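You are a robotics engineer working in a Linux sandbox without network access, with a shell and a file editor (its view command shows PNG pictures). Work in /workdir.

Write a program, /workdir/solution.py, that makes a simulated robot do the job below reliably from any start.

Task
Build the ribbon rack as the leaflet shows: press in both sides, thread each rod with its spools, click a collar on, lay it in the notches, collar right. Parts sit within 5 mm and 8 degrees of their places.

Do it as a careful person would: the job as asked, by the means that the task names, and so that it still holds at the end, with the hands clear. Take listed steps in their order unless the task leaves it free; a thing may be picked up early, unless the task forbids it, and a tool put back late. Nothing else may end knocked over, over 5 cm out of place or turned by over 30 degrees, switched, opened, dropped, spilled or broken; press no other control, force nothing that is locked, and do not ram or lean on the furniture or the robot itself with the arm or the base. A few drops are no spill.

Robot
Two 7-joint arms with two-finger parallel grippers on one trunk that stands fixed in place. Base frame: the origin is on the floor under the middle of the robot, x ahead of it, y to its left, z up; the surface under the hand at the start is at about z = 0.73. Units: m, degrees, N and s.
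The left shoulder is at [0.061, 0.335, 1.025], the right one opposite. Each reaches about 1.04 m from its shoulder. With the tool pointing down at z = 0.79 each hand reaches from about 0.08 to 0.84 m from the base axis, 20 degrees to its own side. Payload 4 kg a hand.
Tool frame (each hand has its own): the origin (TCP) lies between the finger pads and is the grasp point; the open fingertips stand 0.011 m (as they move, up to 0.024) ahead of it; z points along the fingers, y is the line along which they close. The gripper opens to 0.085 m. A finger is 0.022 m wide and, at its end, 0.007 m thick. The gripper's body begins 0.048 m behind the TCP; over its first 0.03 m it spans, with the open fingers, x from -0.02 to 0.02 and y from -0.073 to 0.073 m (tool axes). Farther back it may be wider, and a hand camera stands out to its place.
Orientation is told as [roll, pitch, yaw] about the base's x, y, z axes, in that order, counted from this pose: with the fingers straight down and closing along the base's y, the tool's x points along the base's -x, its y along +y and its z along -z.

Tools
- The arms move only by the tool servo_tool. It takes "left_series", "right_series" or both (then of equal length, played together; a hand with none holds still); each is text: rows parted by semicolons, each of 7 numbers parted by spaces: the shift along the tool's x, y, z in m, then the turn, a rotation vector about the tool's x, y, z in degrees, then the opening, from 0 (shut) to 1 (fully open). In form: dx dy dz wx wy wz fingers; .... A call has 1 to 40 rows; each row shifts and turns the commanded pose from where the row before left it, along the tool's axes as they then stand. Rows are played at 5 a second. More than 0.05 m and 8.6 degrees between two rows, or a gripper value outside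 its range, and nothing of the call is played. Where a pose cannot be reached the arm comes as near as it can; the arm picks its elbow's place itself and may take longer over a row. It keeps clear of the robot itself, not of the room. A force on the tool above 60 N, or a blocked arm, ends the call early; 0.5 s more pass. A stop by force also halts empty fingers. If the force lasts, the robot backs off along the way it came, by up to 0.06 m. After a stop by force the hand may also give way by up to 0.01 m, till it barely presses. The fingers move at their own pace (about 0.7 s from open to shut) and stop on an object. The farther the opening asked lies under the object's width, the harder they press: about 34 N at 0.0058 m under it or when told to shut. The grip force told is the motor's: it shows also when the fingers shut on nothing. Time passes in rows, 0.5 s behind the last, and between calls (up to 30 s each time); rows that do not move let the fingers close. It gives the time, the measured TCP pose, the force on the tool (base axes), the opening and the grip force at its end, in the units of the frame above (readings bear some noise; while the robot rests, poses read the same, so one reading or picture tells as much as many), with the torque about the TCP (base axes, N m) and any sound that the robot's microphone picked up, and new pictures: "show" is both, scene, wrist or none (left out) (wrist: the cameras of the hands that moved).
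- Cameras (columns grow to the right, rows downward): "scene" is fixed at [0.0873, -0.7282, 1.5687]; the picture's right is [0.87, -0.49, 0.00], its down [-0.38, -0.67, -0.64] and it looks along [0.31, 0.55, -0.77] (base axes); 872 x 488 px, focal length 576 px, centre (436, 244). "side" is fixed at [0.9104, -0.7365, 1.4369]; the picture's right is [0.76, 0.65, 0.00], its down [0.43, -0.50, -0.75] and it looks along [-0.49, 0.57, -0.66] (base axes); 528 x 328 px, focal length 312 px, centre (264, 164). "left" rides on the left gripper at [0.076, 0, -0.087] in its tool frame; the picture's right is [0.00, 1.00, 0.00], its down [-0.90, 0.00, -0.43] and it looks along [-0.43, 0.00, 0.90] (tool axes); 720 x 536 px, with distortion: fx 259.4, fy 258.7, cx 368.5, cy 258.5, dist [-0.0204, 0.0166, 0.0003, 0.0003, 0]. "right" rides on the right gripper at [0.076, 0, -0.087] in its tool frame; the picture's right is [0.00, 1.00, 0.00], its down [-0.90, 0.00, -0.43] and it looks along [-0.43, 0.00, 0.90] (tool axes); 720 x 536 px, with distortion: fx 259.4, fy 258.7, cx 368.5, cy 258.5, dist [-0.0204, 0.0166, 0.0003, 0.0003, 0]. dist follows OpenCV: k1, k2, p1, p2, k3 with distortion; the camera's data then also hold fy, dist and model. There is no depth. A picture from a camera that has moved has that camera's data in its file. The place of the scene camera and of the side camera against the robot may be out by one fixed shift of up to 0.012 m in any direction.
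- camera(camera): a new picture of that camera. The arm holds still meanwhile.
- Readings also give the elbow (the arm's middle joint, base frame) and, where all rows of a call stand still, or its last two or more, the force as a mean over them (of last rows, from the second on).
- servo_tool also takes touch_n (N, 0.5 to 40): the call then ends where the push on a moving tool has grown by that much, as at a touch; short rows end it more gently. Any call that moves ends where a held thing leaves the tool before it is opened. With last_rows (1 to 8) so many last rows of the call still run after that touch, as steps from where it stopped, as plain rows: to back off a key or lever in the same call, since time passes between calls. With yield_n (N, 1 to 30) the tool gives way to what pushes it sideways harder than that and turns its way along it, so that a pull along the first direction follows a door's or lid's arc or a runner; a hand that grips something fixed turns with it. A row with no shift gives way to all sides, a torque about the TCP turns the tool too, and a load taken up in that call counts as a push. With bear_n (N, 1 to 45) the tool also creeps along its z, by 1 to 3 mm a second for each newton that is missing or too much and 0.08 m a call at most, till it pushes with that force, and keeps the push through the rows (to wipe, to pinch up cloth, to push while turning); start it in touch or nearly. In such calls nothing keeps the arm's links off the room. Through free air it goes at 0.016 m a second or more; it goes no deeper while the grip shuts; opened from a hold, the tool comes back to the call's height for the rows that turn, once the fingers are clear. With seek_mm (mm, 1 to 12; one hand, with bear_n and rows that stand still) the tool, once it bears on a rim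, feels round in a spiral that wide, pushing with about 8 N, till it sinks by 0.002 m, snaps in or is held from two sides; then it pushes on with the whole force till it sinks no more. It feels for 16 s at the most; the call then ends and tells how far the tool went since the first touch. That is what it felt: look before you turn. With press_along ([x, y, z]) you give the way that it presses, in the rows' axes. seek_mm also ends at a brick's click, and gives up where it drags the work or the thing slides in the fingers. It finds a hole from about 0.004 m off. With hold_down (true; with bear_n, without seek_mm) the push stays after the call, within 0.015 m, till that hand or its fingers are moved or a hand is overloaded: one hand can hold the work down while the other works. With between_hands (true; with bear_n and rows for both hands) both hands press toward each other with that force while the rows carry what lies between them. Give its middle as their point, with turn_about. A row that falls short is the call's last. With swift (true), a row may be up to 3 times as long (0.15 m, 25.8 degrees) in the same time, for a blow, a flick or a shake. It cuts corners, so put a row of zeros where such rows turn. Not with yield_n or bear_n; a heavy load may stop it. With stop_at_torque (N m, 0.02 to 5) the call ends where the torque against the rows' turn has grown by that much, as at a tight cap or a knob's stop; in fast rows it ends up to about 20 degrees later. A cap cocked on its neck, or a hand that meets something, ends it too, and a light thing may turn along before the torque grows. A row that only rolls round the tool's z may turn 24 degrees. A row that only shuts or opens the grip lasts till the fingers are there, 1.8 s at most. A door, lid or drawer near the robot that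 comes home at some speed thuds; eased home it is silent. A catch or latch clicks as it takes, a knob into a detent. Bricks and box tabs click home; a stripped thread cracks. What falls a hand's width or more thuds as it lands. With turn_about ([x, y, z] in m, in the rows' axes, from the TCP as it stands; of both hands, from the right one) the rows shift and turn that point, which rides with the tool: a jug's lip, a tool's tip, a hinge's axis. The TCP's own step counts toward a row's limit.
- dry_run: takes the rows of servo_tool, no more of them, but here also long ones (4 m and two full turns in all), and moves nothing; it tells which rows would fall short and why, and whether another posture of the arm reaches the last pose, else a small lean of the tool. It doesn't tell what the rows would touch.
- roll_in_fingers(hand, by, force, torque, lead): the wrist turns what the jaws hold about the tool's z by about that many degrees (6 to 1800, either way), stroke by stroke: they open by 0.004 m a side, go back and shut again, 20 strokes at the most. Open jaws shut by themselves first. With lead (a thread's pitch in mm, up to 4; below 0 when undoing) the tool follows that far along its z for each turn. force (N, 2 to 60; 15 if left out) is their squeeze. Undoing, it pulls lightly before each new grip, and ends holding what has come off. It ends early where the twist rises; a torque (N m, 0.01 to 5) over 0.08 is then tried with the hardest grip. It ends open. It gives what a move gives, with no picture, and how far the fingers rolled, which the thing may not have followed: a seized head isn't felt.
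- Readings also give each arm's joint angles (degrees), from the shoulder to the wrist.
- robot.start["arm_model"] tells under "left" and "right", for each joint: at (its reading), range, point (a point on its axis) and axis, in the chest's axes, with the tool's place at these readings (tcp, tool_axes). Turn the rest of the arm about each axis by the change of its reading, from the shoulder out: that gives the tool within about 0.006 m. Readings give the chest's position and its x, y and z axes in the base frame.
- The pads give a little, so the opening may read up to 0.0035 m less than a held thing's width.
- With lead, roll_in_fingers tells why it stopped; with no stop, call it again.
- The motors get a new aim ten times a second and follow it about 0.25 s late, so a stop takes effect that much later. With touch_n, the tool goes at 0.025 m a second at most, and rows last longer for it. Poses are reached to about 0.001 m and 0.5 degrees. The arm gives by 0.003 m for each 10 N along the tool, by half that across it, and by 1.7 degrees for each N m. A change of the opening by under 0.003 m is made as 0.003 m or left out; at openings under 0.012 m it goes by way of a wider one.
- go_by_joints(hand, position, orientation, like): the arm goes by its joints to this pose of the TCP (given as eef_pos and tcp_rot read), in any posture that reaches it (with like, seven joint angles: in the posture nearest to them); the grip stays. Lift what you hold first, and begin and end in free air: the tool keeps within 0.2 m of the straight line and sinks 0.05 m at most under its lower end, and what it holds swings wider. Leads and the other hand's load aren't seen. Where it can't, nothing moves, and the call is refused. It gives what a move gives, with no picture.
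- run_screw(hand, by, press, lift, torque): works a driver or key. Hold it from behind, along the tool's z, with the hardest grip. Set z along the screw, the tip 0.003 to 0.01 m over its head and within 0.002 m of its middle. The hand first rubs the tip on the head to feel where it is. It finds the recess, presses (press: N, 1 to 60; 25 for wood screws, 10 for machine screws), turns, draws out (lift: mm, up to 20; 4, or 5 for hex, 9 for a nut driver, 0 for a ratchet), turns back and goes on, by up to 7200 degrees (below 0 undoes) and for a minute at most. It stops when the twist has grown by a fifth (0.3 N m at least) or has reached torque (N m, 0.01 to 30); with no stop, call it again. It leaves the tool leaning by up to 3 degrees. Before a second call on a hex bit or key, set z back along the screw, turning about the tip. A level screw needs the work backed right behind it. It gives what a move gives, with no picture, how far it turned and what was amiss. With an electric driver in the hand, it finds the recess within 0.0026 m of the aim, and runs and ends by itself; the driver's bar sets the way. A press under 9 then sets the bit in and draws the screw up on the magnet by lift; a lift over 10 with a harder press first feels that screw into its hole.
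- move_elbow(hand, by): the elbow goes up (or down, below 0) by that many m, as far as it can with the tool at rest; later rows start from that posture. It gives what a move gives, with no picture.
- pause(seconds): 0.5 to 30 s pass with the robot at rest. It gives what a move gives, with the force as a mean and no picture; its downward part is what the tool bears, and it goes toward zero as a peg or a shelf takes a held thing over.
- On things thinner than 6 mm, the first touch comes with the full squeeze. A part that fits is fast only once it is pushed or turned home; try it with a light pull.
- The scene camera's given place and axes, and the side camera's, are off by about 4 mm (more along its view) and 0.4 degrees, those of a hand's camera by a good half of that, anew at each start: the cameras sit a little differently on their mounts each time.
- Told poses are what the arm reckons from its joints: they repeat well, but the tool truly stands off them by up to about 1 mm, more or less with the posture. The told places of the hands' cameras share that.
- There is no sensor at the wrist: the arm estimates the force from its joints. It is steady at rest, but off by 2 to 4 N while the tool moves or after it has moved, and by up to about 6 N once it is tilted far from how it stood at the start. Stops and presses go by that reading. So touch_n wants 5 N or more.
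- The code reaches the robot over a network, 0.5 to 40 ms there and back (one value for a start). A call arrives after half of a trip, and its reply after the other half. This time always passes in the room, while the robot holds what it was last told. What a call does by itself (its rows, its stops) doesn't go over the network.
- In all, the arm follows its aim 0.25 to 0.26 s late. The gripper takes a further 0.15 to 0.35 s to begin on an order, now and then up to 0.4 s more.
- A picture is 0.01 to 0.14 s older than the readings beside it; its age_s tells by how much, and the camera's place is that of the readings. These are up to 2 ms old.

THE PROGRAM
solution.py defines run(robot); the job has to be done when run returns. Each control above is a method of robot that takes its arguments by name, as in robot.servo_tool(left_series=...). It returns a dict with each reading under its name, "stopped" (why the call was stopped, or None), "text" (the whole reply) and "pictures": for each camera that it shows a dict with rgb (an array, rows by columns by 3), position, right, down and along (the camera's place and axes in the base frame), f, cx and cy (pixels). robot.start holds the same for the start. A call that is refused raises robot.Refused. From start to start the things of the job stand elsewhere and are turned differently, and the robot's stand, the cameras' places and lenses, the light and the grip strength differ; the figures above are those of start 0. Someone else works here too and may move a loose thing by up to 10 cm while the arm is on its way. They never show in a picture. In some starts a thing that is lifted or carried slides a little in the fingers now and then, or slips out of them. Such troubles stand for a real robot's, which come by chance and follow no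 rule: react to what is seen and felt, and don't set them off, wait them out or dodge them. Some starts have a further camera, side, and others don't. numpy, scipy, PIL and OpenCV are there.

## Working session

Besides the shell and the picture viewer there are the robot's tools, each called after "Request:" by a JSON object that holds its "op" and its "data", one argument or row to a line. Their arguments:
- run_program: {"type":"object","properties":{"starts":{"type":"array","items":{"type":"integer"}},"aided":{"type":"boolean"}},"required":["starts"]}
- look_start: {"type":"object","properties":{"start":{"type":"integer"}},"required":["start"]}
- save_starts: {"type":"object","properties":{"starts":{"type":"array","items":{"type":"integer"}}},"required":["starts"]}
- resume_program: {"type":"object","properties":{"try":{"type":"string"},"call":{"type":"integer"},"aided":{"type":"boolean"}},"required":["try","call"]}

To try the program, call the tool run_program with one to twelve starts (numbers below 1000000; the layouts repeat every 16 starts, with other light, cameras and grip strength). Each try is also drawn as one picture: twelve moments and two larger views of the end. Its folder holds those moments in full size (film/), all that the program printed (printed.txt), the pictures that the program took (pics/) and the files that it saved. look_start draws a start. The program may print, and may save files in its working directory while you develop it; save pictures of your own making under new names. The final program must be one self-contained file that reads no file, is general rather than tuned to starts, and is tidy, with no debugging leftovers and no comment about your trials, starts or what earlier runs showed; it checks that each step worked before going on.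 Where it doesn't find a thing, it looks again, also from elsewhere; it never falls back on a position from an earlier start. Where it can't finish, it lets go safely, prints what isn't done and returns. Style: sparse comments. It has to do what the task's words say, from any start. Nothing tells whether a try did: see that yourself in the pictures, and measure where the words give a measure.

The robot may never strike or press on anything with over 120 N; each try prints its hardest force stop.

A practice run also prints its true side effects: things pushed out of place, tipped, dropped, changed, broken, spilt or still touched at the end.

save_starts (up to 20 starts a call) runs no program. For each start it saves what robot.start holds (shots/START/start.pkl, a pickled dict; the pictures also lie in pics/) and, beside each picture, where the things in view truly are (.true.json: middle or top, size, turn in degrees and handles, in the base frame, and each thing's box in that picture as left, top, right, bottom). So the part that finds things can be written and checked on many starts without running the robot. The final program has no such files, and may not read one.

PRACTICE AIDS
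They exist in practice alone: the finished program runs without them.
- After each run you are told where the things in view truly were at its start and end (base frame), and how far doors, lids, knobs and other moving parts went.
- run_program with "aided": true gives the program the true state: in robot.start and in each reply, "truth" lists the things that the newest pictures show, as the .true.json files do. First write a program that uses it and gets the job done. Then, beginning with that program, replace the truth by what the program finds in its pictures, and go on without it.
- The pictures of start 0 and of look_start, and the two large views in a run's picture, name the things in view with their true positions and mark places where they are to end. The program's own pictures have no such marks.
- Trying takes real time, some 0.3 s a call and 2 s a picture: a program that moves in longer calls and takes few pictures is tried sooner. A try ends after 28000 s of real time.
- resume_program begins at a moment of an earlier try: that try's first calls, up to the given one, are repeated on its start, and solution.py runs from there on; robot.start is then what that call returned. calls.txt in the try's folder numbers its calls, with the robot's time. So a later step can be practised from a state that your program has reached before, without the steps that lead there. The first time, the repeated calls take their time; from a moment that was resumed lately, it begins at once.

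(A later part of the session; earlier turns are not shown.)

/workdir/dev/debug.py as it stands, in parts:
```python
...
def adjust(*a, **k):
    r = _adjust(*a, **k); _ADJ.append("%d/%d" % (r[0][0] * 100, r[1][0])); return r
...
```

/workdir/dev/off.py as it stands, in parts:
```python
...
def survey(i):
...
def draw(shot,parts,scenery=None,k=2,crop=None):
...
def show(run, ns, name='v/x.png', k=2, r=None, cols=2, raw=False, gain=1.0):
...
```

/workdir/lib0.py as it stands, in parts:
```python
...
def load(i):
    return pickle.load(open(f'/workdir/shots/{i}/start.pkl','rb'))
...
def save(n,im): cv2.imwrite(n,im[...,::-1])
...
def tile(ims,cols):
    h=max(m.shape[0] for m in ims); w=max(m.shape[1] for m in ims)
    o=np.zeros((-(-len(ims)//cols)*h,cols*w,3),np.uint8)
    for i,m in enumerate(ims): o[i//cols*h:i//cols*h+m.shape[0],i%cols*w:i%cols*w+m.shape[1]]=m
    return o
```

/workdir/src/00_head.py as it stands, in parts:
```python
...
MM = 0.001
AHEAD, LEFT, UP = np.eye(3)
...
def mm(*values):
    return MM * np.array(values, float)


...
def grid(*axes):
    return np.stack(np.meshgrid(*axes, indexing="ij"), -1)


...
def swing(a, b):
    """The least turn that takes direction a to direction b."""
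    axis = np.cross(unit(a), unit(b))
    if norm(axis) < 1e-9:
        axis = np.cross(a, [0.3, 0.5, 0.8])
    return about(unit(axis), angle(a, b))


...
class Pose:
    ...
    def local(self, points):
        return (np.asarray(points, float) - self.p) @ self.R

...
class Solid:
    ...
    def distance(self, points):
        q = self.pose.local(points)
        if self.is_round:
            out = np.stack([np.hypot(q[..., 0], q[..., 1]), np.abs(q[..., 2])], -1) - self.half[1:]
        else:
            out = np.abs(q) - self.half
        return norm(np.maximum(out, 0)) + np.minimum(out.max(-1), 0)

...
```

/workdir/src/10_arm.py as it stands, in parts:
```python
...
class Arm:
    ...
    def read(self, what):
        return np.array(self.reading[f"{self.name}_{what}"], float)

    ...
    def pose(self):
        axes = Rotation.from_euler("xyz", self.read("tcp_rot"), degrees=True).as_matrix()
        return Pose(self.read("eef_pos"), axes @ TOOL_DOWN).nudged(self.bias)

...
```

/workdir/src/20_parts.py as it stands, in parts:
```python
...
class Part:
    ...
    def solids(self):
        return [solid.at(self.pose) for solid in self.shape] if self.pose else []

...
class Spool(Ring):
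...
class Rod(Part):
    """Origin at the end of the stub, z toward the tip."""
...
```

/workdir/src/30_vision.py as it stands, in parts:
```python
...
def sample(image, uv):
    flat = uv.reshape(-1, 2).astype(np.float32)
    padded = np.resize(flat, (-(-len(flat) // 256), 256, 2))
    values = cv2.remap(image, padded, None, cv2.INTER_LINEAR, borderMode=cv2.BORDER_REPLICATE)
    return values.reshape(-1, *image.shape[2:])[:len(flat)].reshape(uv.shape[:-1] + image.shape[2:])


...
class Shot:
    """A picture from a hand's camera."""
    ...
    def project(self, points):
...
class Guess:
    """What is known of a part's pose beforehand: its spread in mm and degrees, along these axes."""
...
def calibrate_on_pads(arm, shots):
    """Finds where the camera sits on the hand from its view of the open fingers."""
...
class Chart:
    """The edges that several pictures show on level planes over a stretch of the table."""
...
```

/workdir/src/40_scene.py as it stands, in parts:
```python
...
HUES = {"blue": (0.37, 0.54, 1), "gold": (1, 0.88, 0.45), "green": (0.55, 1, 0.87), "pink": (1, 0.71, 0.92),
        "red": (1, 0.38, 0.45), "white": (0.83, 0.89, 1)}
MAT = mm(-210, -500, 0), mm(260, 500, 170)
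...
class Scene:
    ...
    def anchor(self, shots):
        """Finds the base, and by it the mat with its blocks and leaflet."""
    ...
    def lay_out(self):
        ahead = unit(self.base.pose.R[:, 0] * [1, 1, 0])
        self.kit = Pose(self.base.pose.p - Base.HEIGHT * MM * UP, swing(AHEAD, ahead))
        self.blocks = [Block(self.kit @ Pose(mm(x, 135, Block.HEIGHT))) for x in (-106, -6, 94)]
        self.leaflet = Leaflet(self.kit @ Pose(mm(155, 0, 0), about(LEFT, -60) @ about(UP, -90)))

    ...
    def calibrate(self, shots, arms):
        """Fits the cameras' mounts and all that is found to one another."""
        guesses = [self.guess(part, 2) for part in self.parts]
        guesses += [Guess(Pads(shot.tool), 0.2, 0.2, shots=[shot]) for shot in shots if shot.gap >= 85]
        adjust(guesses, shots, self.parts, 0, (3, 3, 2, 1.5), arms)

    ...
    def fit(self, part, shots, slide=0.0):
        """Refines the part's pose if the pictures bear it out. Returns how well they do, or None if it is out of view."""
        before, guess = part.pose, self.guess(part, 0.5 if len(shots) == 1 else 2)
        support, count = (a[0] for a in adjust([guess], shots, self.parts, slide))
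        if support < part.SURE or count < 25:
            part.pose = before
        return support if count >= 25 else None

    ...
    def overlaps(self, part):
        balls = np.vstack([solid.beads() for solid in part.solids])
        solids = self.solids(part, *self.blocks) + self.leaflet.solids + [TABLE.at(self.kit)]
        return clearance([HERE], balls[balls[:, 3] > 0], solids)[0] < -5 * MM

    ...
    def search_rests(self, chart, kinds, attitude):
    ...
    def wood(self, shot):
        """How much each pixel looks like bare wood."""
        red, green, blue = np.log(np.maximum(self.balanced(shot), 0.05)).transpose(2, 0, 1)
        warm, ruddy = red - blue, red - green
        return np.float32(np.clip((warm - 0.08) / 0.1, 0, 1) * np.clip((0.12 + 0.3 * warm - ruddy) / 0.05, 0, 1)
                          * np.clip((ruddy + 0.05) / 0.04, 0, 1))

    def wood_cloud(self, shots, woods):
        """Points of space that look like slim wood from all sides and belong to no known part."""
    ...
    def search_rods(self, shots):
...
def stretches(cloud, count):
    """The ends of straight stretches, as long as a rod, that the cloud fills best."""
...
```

View /workdir/v/x.png

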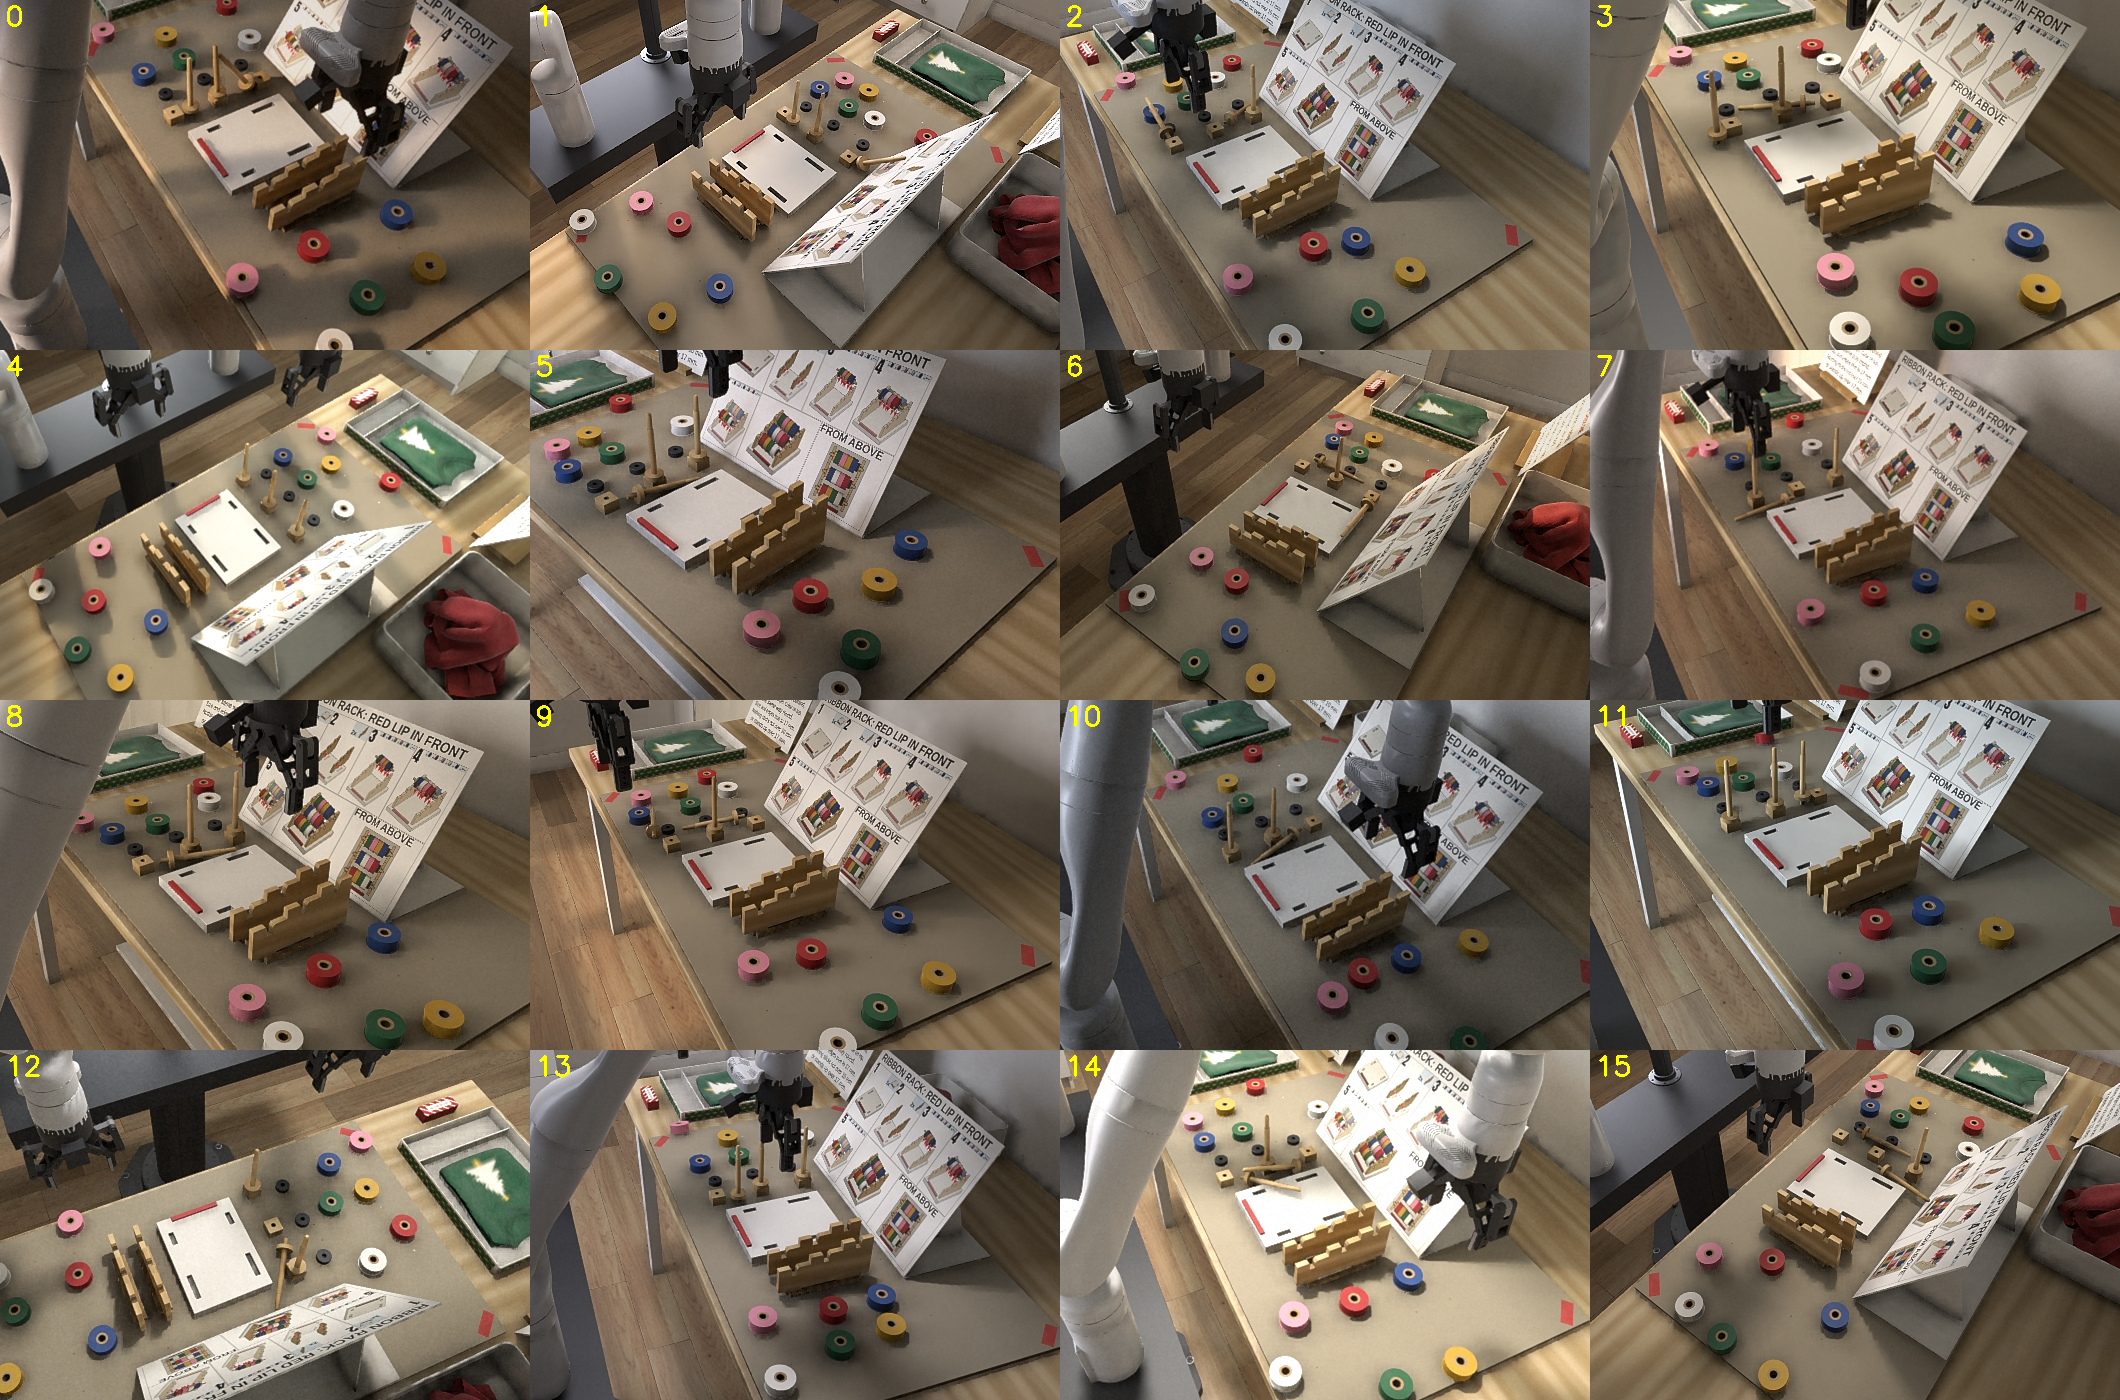

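```bash
cd /workdir && cat > dev/bench.py <<'E'
exec(open('/workdir/dev/off.py').read())
import os
def fresh(run, ns=range(10)):
    run = sorted(glob.glob('/workdir/runs/%s' % run))[-1]
    st = pickle.load(open(run + '/start.pkl', 'rb'))
    class R: start = st
    A = {h: Arm(R, h) for h in ('left', 'right')}; S = []
    for n in ns:
        s = pickle.load(open(run + '/s%03d.pkl' % n, 'rb')); a = A[s['hand']]; a.reading = s['read']; S.append(Shot(s['pic'], a))
    return A, S
def front(name):
    """the survey up to the rod search"""
    if name.isdigit(): A, S, T, b = survey(int(name))
    else: A, S = fresh(name)
    arms = list(A.values()); f = '/tmp/F_%s.pkl' % name
    if os.path.exists(f):
        W, m = pickle.load(open(f, 'rb'))
        for a, x in zip(arms, m): a.mount = x
        return A, S, W
    W = Scene(); calibrate_on_pads(A['right'], S[:1]); W.anchor(S[:1])
    for a in arms: calibrate_on_pads(a, [s for s in S if s.arm is a])
    W.fit(W.base, S, 5 * MM); W.calibrate(S, arms); W.lay_out()
    W.rings += [Spool(c) for c in list(HUES) * 2]
    corners = W.kit @ grid(*np.transpose(MAT)).reshape(-1, 3)
    W.search_rests(Chart(S, corners.min(0), corners.max(0)), (Base, Side, Spool), 0)
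    pickle.dump((W, [a.mount for a in arms]), open(f, 'wb'))
    return A, S, W
NAMES = [str(i) for i in range(16)] + ['012_start%d' % i for i in (0, 1, 4, 5, 7, 20)]
E
cat > /tmp/j.py <<'E'
exec(open('/workdir/dev/bench.py').read())
for name in sys.argv[1:] or NAMES:
    A,S,W=front(name); t=time.time()
    woods=[W.wood(s) for s in S]; n=len(W.wood_cloud(S,woods))
    W.search_rods(S)
    print(name,n,'%.1fs'%(time.time()-t),[str(p) for p in W.missing if not isinstance(p,Collar)],*['%s %s %d'%((W.kit.local(r.pose.p)*1e3).round(),(W.kit.local(r.tip)*1e3).round(),100*adjust([Guess(r,1e-3,1e-3)],S,W.parts,reaches=(1.5,))[0][0]) for r in W.rods if r.pose],flush=True)
E
export OMP_NUM_THREADS=1 OPENBLAS_NUM_THREADS=1; (python3 /tmp/j.py 0 1 2 3 4 5 6 7 8 9 10 > /tmp/o1 &  python3 /tmp/j.py 11 12 13 14 15 012_start{0,1,4,5,7,20} > /tmp/o2; wait); cat /tmp/o1 /tmp/o2
```

```text
0 1573 5.3s [] [ 74. 136.   2.] [ -5. 136. 123.] 71 [ -6. 135.   4.] [ -6. 135. 149.] 36 [-70. 132.  -0.] [-70. 132. 145.] 74
1 1396 7.2s [] [ -6. 135.   4.] [ -6. 135. 149.] 71 [-74. 130.  -0.] [-75. 130. 145.] 76 [114. 145.   3.] [209. 144. 113.] 69
2 2437 5.5s [] [-107.  157.   14.] [-102.  299.   38.] 75 [ 94. 135.   4.] [ 94. 135. 149.] 69 [ 20. 138.  20.] [151. 200.   5.] 71
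3 1684 6.5s [] [ 58. 130.  21.] [-69. 198.   5.] 62 [ -6. 135.   4.] [ -6. 135. 149.] 59 [-140.  115.    0.] [-140.  114.  145.] 77
4 1472 4.7s [] [ 94. 135.   4.] [ 94. 135. 149.] 62 [ -6. 135.   4.] [ -6. 135. 149.] 60 [-106.  135.    4.] [-106.  135.  149.] 65
5 1475 4.8s [] [ -6. 135.   4.] [ -6. 135. 149.] 73 [-77. 118.  19.] [66. 99.  5.] 71 [ 94. 135.   4.] [ 94. 135. 149.] 70
6 2326 9.3s [] [101. 119.  24.] [100. -26.  26.] 74 [-95. 175.  20.] [ 49. 185.   4.] 69 [ -6. 135.   4.] [ -6. 135. 149.] 65
7 2107 5.4s [] [ 94. 135.   4.] [ 94. 135. 149.] 72 [-28.  99.  20.] [-172.   96.    4.] 72 [-106.  135.    4.] [-106.  135.  149.] 70
8 2232 5.5s [] [ 94. 135.   4.] [ 94. 135. 149.] 67 [-79. 126.  16.] [58. 78. 23.] 77 [ -6. 135.   4.] [ -6. 135. 149.] 64
9 2680 5.3s [] [-134.  168.   22.] [-96. 306.   0.] 68 [ 80. 162.  21.] [-61. 195.   6.] 68 [ -6. 135.   4.] [ -6. 135. 149.] 65
10 1264 4.5s [] [ 58. 127.  20.] [-82.  91.   5.] 67 [ -6. 135.   4.] [ -6. 135. 149.] 63 [-106.  135.    4.] [-106.  135.  149.] 63
11 1175 4.7s ['red spool'] [ 61. 140.  -0.] [ 61. 140. 145.] 74 [ -6. 135.   4.] [ -6. 135. 149.] 73 [-106.  135.    4.] [-106.  135.  149.] 73
12 1816 5.1s [] [ 94. 135.   4.] [ 94. 135. 149.] 70 [ 30. 145.  19.] [151.  67.   3.] 72 [-106.  135.    4.] [-106.  135.  149.] 67
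13 1003 6.4s ['pink spool'] [ -6. 135.   4.] [ -6. 135. 149.] 65 [ 94. 135.   4.] [ 94. 135. 149.] 68 [-64. 118.  -1.] [-65. 118. 144.] 75
14 1339 7.0s [] [-74. 124.  14.] [15. 13. 39.] 69 [ -6. 135.   4.] [ -6. 135. 149.] 57 [ 71. 103.  14.] [-71. 115.  42.] 69
15 2701 5.4s [] [ 94. 135.   4.] [ 94. 135. 149.] 64 [ 20. 102.  17.] [162.  73.  26.] 69 [-85. 175.  20.] [ 59. 187.   6.] 71
012_start0 738 8.3s ['rod'] [-70. 132.   0.] [-70. 132. 145.] 71 [ -6. 135.   4.] [ -6. 135. 149.] 40
012_start1 919 5.8s [] [ -6. 135.   4.] [ -6. 135. 149.] 75 [-74. 130.  -0.] [-74. 130. 145.] 77 [114. 145.   3.] [209. 144. 113.] 73
012_start4 820 5.4s [] [ -6. 135.   4.] [ -6. 135. 149.] 75 [ 94. 135.   4.] [ 94. 135. 149.] 70 [-106.  135.    4.] [-106.  135.  149.] 74
012_start5 982 4.8s [] [ -6. 135.   4.] [ -6. 135. 149.] 72 [-77. 118.  20.] [66. 99.  5.] 73 [ 94. 135.   4.] [ 94. 135. 149.] 68
012_start7 1089 5.4s [] [ 94. 135.   4.] [ 94. 135. 149.] 70 [-28.  99.  20.] [-172.   96.    5.] 75 [-106.  135.    4.] [-106.  135.  149.] 73
012_start20 706 5.5s [] [ -6. 135.   4.] [ -6. 135. 149.] 71 [ 94. 135.   4.] [ 94. 135. 149.] 63 [-106.  135.    4.] [-106.  135.  149.] 65
```

```bash
cd /workdir && cat > /tmp/i.py <<'E'
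exec(open('/workdir/dev/bench.py').read())
A,S,W=front('012_start0')
foot,tip=W.kit@mm(74,136,2),W.kit@mm(-5,136,123)
_s=Scene.settle_rod
def settle(self,rod,poses,shots):
    r=_s(self,rod,poses,shots); print('   settle',(W.kit.local(poses[0].p)*1e3).round(),(W.kit.local(poses[0]@mm(0,0,145))*1e3).round(),'->',r and (W.kit.local(r.p)*1e3).round()); return r
Scene.settle_rod=settle
woods=[W.wood(s) for s in S]; cloud=W.wood_cloud(S,woods); print(len(cloud), np.sum(Rod(Pose(foot,swing(UP,tip-foot))).solids[2].distance(cloud)<3*MM))
for e in stretches(cloud,16): print((W.kit.local(np.array(e))*1e3).round().ravel())
W.search_rods(S)
r=W.rods[2]; r.pose=Pose(foot,swing(UP,tip-foot)); print(W.fit(r,S,3*MM),W.overlaps(r),W.kit.local(r.pose.p)*1e3,W.kit.local(r.tip)*1e3)
ims=[]
for s,w in zip(S,woods):
    ims.append(draw(s,W.parts,k=2,crop=(r.centre,150)))
    s.image=np.dstack([w*255]*3); ims.append(draw(s,[],k=2,crop=(r.centre,150)))
save('v/x.png',tile(ims,6))
E
export OMP_NUM_THREADS=1 OPENBLAS_NUM_THREADS=1; python3 /tmp/i.py
```

```text
738 0
[223. -97. 123. 146. -97.  -0.]
[224. -30. 123. 154.  17.   5.]
[232.  28. 137. 159.  80.  23.]
[213. -33. 132. 154.  26.  13.]
[-77. 141. 186. -61. 125.  43.]
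[ 152. -114.   -1.  219. -142.  124.]
[234. -19. 149. 174.  52.  38.]
[144.  35.  17. 200. -40. 129.]
[170. 520. -18. 117. 396.  35.]
[210. 467.   8. 102. 386.  62.]
[ -99. -375.   27.   37. -323.   27.]
[199.  42.  95. 278.  37. 216.]
[249.  67. 174. 191. 152.  72.]
[147.   9. 125. 214.  76.  16.]
[219. 477.   3.  84. 424.   3.]
[223. -45.  14. 151.  14. 126.]
   settle [-69. 132.   3.] [-70. 132. 148.] -> [-70. 132.   0.]
   settle [ -5. 133.   8.] [-15. 136. 153.] -> [ -6. 135.   4.]
   settle [ -9. 132.   6.] [-16. 135. 151.] -> None
   settle [-72. 130.  -1.] [-67. 133. 144.] -> None
   settle [236. -96. 151.] [165. -96.  25.] -> None
   settle [ 71. 138. -26.] [ 77. 129. 118.] -> None
   settle [211. -18.  46.] [122.  32. 150.] -> None
   settle [312. 529.  29.] [196. 451.  -9.] -> None
   settle [-10. 138.   7.] [-16. 135. 152.] -> None
   settle [-72. 130.  -1.] [-67. 133. 144.] -> None
   settle [236. -96. 151.] [165. -96.  25.] -> None
   settle [ 71. 138. -26.] [ 77. 129. 118.] -> None
   settle [211. -18.  46.] [122.  32. 150.] -> None
   settle [312. 529.  29.] [196. 451.  -9.] -> None
0.7607472600568654 True [ 73.93 135.85   2.25] [ -5.28 137.12 123.71]
```

View /workdir/v/x.png

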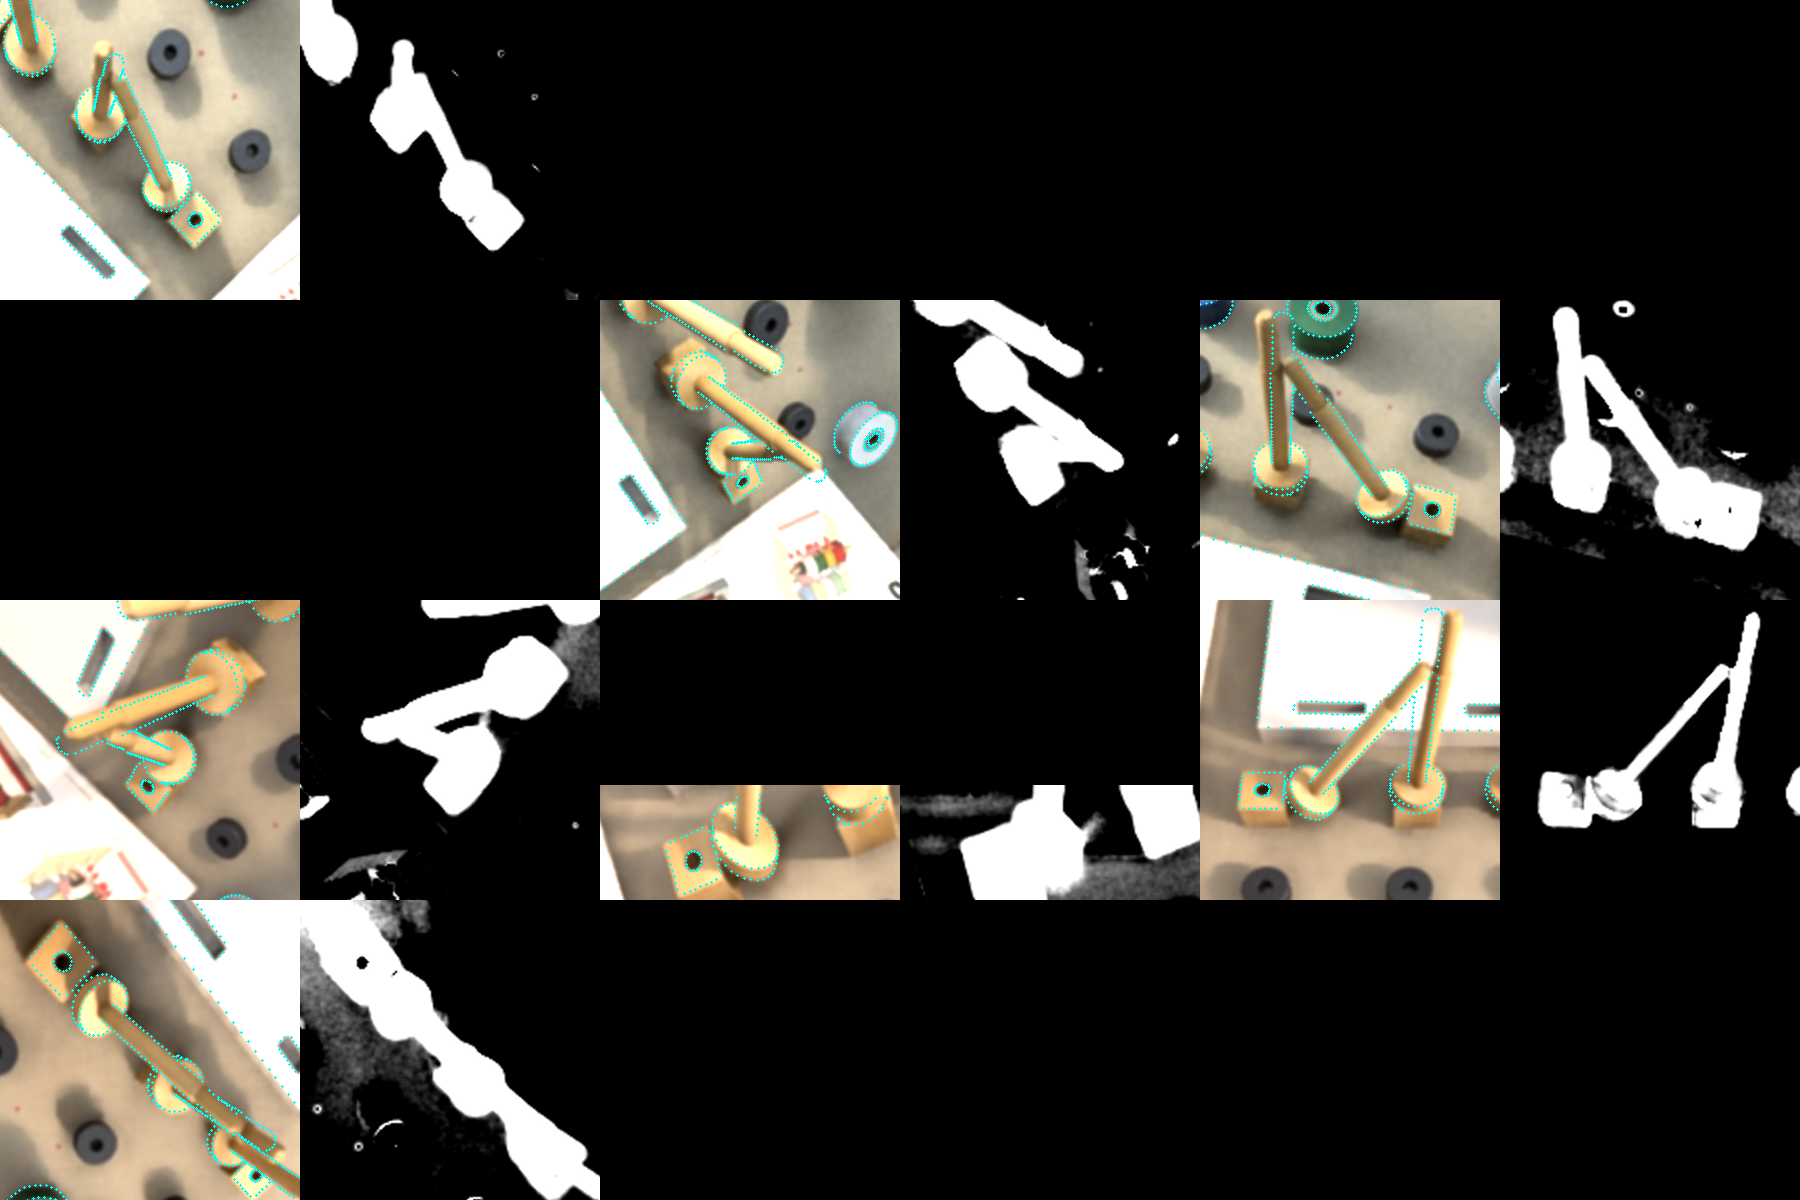

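```bash
cd /workdir && cat > /tmp/i.py <<'E'
exec(open('/workdir/dev/bench.py').read())
A,S,W=front('012_start0')
foot,tip=W.kit@mm(74,136,2),W.kit@mm(-5,137,123.7)
P=np.linspace(foot,tip,10)
for shot in S:
    wood=W.wood(shot)
    broad = cv2.dilate(np.float32(cv2.blur(np.float32(wood > 0.1), (31, 31)) > 0.72), np.ones((21, 21)))
    uv=shot.project(P); print(sample(shot.unhidden,uv).round(1),sample(wood,uv).round(1),sample(broad,uv).round(1), uv[5].round())
save('v/x.png',tile([draw(s,[Rod(Pose(foot,swing(UP,tip-foot)))],k=1) for s in (S[1],S[2],S[3],S[7])],2))
E
export OMP_NUM_THREADS=1 OPENBLAS_NUM_THREADS=1; python3 /tmp/i.py
```

```text
[1. 1. 1. 1. 1. 1. 1. 1. 1. 1.] [1. 1. 1. 1. 1. 1. 1. 1. 1. 1.] [1. 1. 1. 1. 1. 1. 1. 1. 1. 1.] [393. 137.]
[0. 0. 0. 0. 0. 0. 0. 0. 0. 0.] [0.  0.  0.  0.1 0.  0.  0.  0.  0.8 0. ] [0. 0. 0. 0. 0. 0. 0. 0. 1. 0.] [ 446. -298.]
[0. 0. 0. 0. 0. 0. 0. 0. 0. 0.] [0. 0. 1. 0. 0. 0. 0. 0. 0. 0.] [0. 0. 0. 0. 0. 0. 0. 0. 0. 0.] [ -224. -1619.]
[0. 0. 0. 0. 0. 0. 0. 0. 0. 0.] [0. 0. 0. 0. 0. 0. 0. 0. 0. 0.] [0. 0. 0. 0. 0. 0. 0. 0. 0. 0.] [ 326. -368.]
[1. 1. 1. 1. 1. 1. 1. 1. 1. 1.] [1. 1. 1. 1. 1. 1. 1. 1. 1. 1.] [1. 1. 1. 1. 1. 1. 1. 1. 1. 1.] [400. 217.]
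[1. 1. 1. 1. 1. 1. 1. 1. 1. 1.] [1. 1. 1. 1. 1. 1. 1. 1. 1. 1.] [1.  1.  1.  1.  1.  1.  1.  0.9 1.  1. ] [390. 186.]
[1. 1. 1. 1. 1. 1. 1. 1. 1. 1.] [1. 1. 1. 1. 1. 1. 1. 1. 1. 1.] [1. 1. 1. 1. 1. 1. 1. 1. 1. 1.] [297. 177.]
[1. 1. 1. 1. 0. 0. 0. 0. 0. 0.] [1. 1. 1. 1. 1. 1. 1. 1. 1. 1.] [1. 1. 1. 1. 1. 1. 1. 1. 1. 1.] [276. -28.]
[1. 1. 1. 1. 1. 1. 1. 1. 1. 1.] [1.  0.8 1.  1.  1.  1.  1.  1.  1.  0.7] [1. 1. 1. 1. 0. 0. 0. 0. 0. 0.] [347. 170.]
[1. 1. 1. 1. 1. 1. 1. 1. 1. 1.] [1. 1. 1. 1. 1. 1. 1. 1. 1. 1.] [1. 1. 1. 1. 1. 1. 1. 1. 1. 1.] [387. 176.]
```

```bash
cd /workdir && awk '$1>552 && $1<600' runs/012_start20/log.txt | cut -c1-200 | head -40; awk '$1>490 && $1<503' runs/012_start20/log.txt | cut -c1-200
```

```text
 553.0   shot 62 left bias [-0.8  0.8 -0.3] j [  5.  67.  -4.  64. -56.  93. 136.]
 553.0   fit rod 65/188 moved [-0.4  0.2 -0.4] tilt 0.1
 562.9   SWING left [  5.  58.  -5.  64. -57.  98. 128.] [-62.  47.   0.  80.  70.  70. -21.]
 562.9 TROUBLE lay the left arm was stopped
 562.9 PUT_AWAY <<run_path>.Arm object at 0x7f731dbeaf90>
 564.8   shot 63 left bias [-0.8  0.4 -0.5] j [  5.  70.  -4.  63. -56.  92. 137.]
 564.8   measure az67 tilt70 cam+0.9 hold [-3.9 -0.3  1.4] [-0.   0.5 -0.1] gap 49.6 supports 65/188 49/249 49/247 24/249 35/235 14/220 18/75
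 566.5      left [ -2.3 145.8 105.4] F [-0.5  1.  -2.9] gap 49.6 
 567.8      left [ -2.1 145.6 104.2] F [-0.9  2.5 -1.4] gap 49.6 stopped in row 4 (left hand): the force on the tool changed by as much as was asked; the commanded pose now lies on the row's line, as 
 568.9      left [ -2.4 145.5 110.8] F [ 1.4 -0.2 -3.7] gap 49.6 
 570.2      left [ -1.6 145.2 106. ] F [ 0.5  1.8 -3.3] gap 49.6 
 571.6      left [ -1.2 144.9 104.1] F [-1.2  0.3 -0.2] gap 49.6 stopped in row 4 (left hand): the force on the tool changed by as much as was asked; the commanded pose now lies on the row's line, as 
 572.7      left [ -1.5 145.5 111.1] F [ 0.6  0.  -4.3] gap 49.6 
 574.0      left [ -2.1 146.2 106. ] F [-0.3  1.8 -3.6] gap 49.6 
 575.4      left [ -1.6 146.2 104.4] F [ 0.4  1.1 -0.7] gap 49.6 stopped in row 4 (left hand): the force on the tool changed by as much as was asked; the commanded pose now lies on the row's line, as 
 576.5      left [ -1.8 147.2 111.4] F [ 0.2  2.1 -2.5] gap 49.6 
 577.8      left [ -3.1 146.1 105.8] F [-0.4  0.  -2.3] gap 49.6 
 579.3      left [ -2.9 145.9 104.4] F [-1.5  1.2 -2.3] gap 49.6 stopped in row 5 (left hand): the force on the tool changed by as much as was asked; the commanded pose now lies on the row's line, as 
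 580.4      left [ -3.2 145.7 111. ] F [ 0.5  1.8 -3.8] gap 49.6 
 581.7      left [ -3.3 146.  105.8] F [ 1.   1.2 -2.9] gap 49.6 
 583.1      left [ -3.4 145.7 104.2] F [ 1.3  1.7 -1.8] gap 49.6 stopped in row 4 (left hand): the force on the tool changed by as much as was asked; the commanded pose now lies on the row's line, as 
 584.2      left [ -3.4 146.1 111.3] F [ 0.2  0.7 -3.1] gap 49.6 
 585.5      left [ -3.  144.2 105.8] F [-0.9  1.6 -3.2] gap 49.6 
 586.8      left [ -3.2 143.7 104.6] F [-0.3  2.2 -3. ] gap 49.6 stopped in row 4 (left hand): the force on the tool changed by as much as was asked; the commanded pose now lies on the row's line, as 
 587.9      left [ -3.9 144.3 111.1] F [ 0.9  0.  -3.1] gap 49.6 
 589.2      left [ -1.7 144.  105.7] F [-0.1  0.9 -2.3] gap 49.6 
 590.8      left [ -1.5 143.7 104.3] F [ 0.6  1.9 -1.7] gap 49.6 stopped in row 5 (left hand): the force on the tool changed by as much as was asked; the commanded pose now lies on the row's line, as 
 591.9      left [ -1.5 143.9 111.3] F [ 0.3 -0.5 -4.5] gap 49.6 
 593.1      left [  0.5 146.  105.7] F [ 0.3  0.4 -2.8] gap 49.6 
 594.5      left [ -0.6 145.3 104.1] F [-0.9  1.8 -2.6] gap 49.6 stopped in row 4 (left hand): the force on the tool changed by as much as was asked; the commanded pose now lies on the row's line, as 
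 595.6      left [  0.4 145.2 110.8] F [-0.1  1.5 -3.8] gap 49.6 
 596.9      left [ -0.8 147.5 105.9] F [ 0.   1.  -2.3] gap 49.6 
 598.3      left [ -0.5 146.7 104.5] F [-0.6  0.2 -0.3] gap 49.6 stopped in row 4 (left hand): the force on the tool changed by as much as was asked; the commanded pose now lies on the row's line, as 
 599.4      left [ -0.6 147.1 111. ] F [ 0.7  1.8 -3.7] gap 49.6 
 491.0   SWING left [   4.   28.   -1.  122. -104.   59.  -31.] [-64.  46.   0.  83.  78.  75. 150.]
 491.0 TROUBLE lay the left arm was stopped
 491.0 LAY rod
 491.0 TROUBLE lay there is no way to put the rod in its place
 491.0 PUT_AWAY <<run_path>.Arm object at 0x7f731dbeaf90>
 493.1   shot 52 left bias [-1.2  0.2  0.3] j [   2.   54.    0.  123. -117.   69.   -3.]
 493.1   measure az120 tilt69 cam-0.9 hold [ 1.  -0.2  1.4] [-0.   0.8  0.1] gap 49.6 supports 62/271 66/190 66/190 37/189 24/239 17/165 23/230
 495.0      left [-13.7 144.4 100.8] F [-0.4  2.  -2.7] gap 49.6 
 497.1      left [-13.1 144.6  90.4] F [-1.5  0.  -3.4] gap 49.6 
 498.8      left [-12.9 144.5  77.4] F [-0.2  0.4 -3.3] gap 49.6 
 498.8   lower None
 502.1   shot 53 left bias [-1.   0.5  0.3] j [   3.   53.    0.  124. -116.   69.   -4.]
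 502.1   fit rod 62/233 moved [ 0.3 -0.   0.2] tilt 0.0
 502.1 LOOK_AGAIN
```

```bash
cd /workdir && export OMP_NUM_THREADS=1; python3 - <<'E'
exec(open('/workdir/dev/off.py').read())
import re
L=[l for l in open('runs/012_start20/log.txt') if 'shot' in l and 552<float(l.split()[0])<570]; print(L)
ns=[int(l.split()[2]) for l in L]
show('012_start20',ns,k=1,raw=True)
E
```

```text
[' 553.0   shot 62 left bias [-0.8  0.8 -0.3] j [  5.  67.  -4.  64. -56.  93. 136.]\n', ' 564.8   shot 63 left bias [-0.8  0.4 -0.5] j [  5.  70.  -4.  63. -56.  92. 137.]\n']
```

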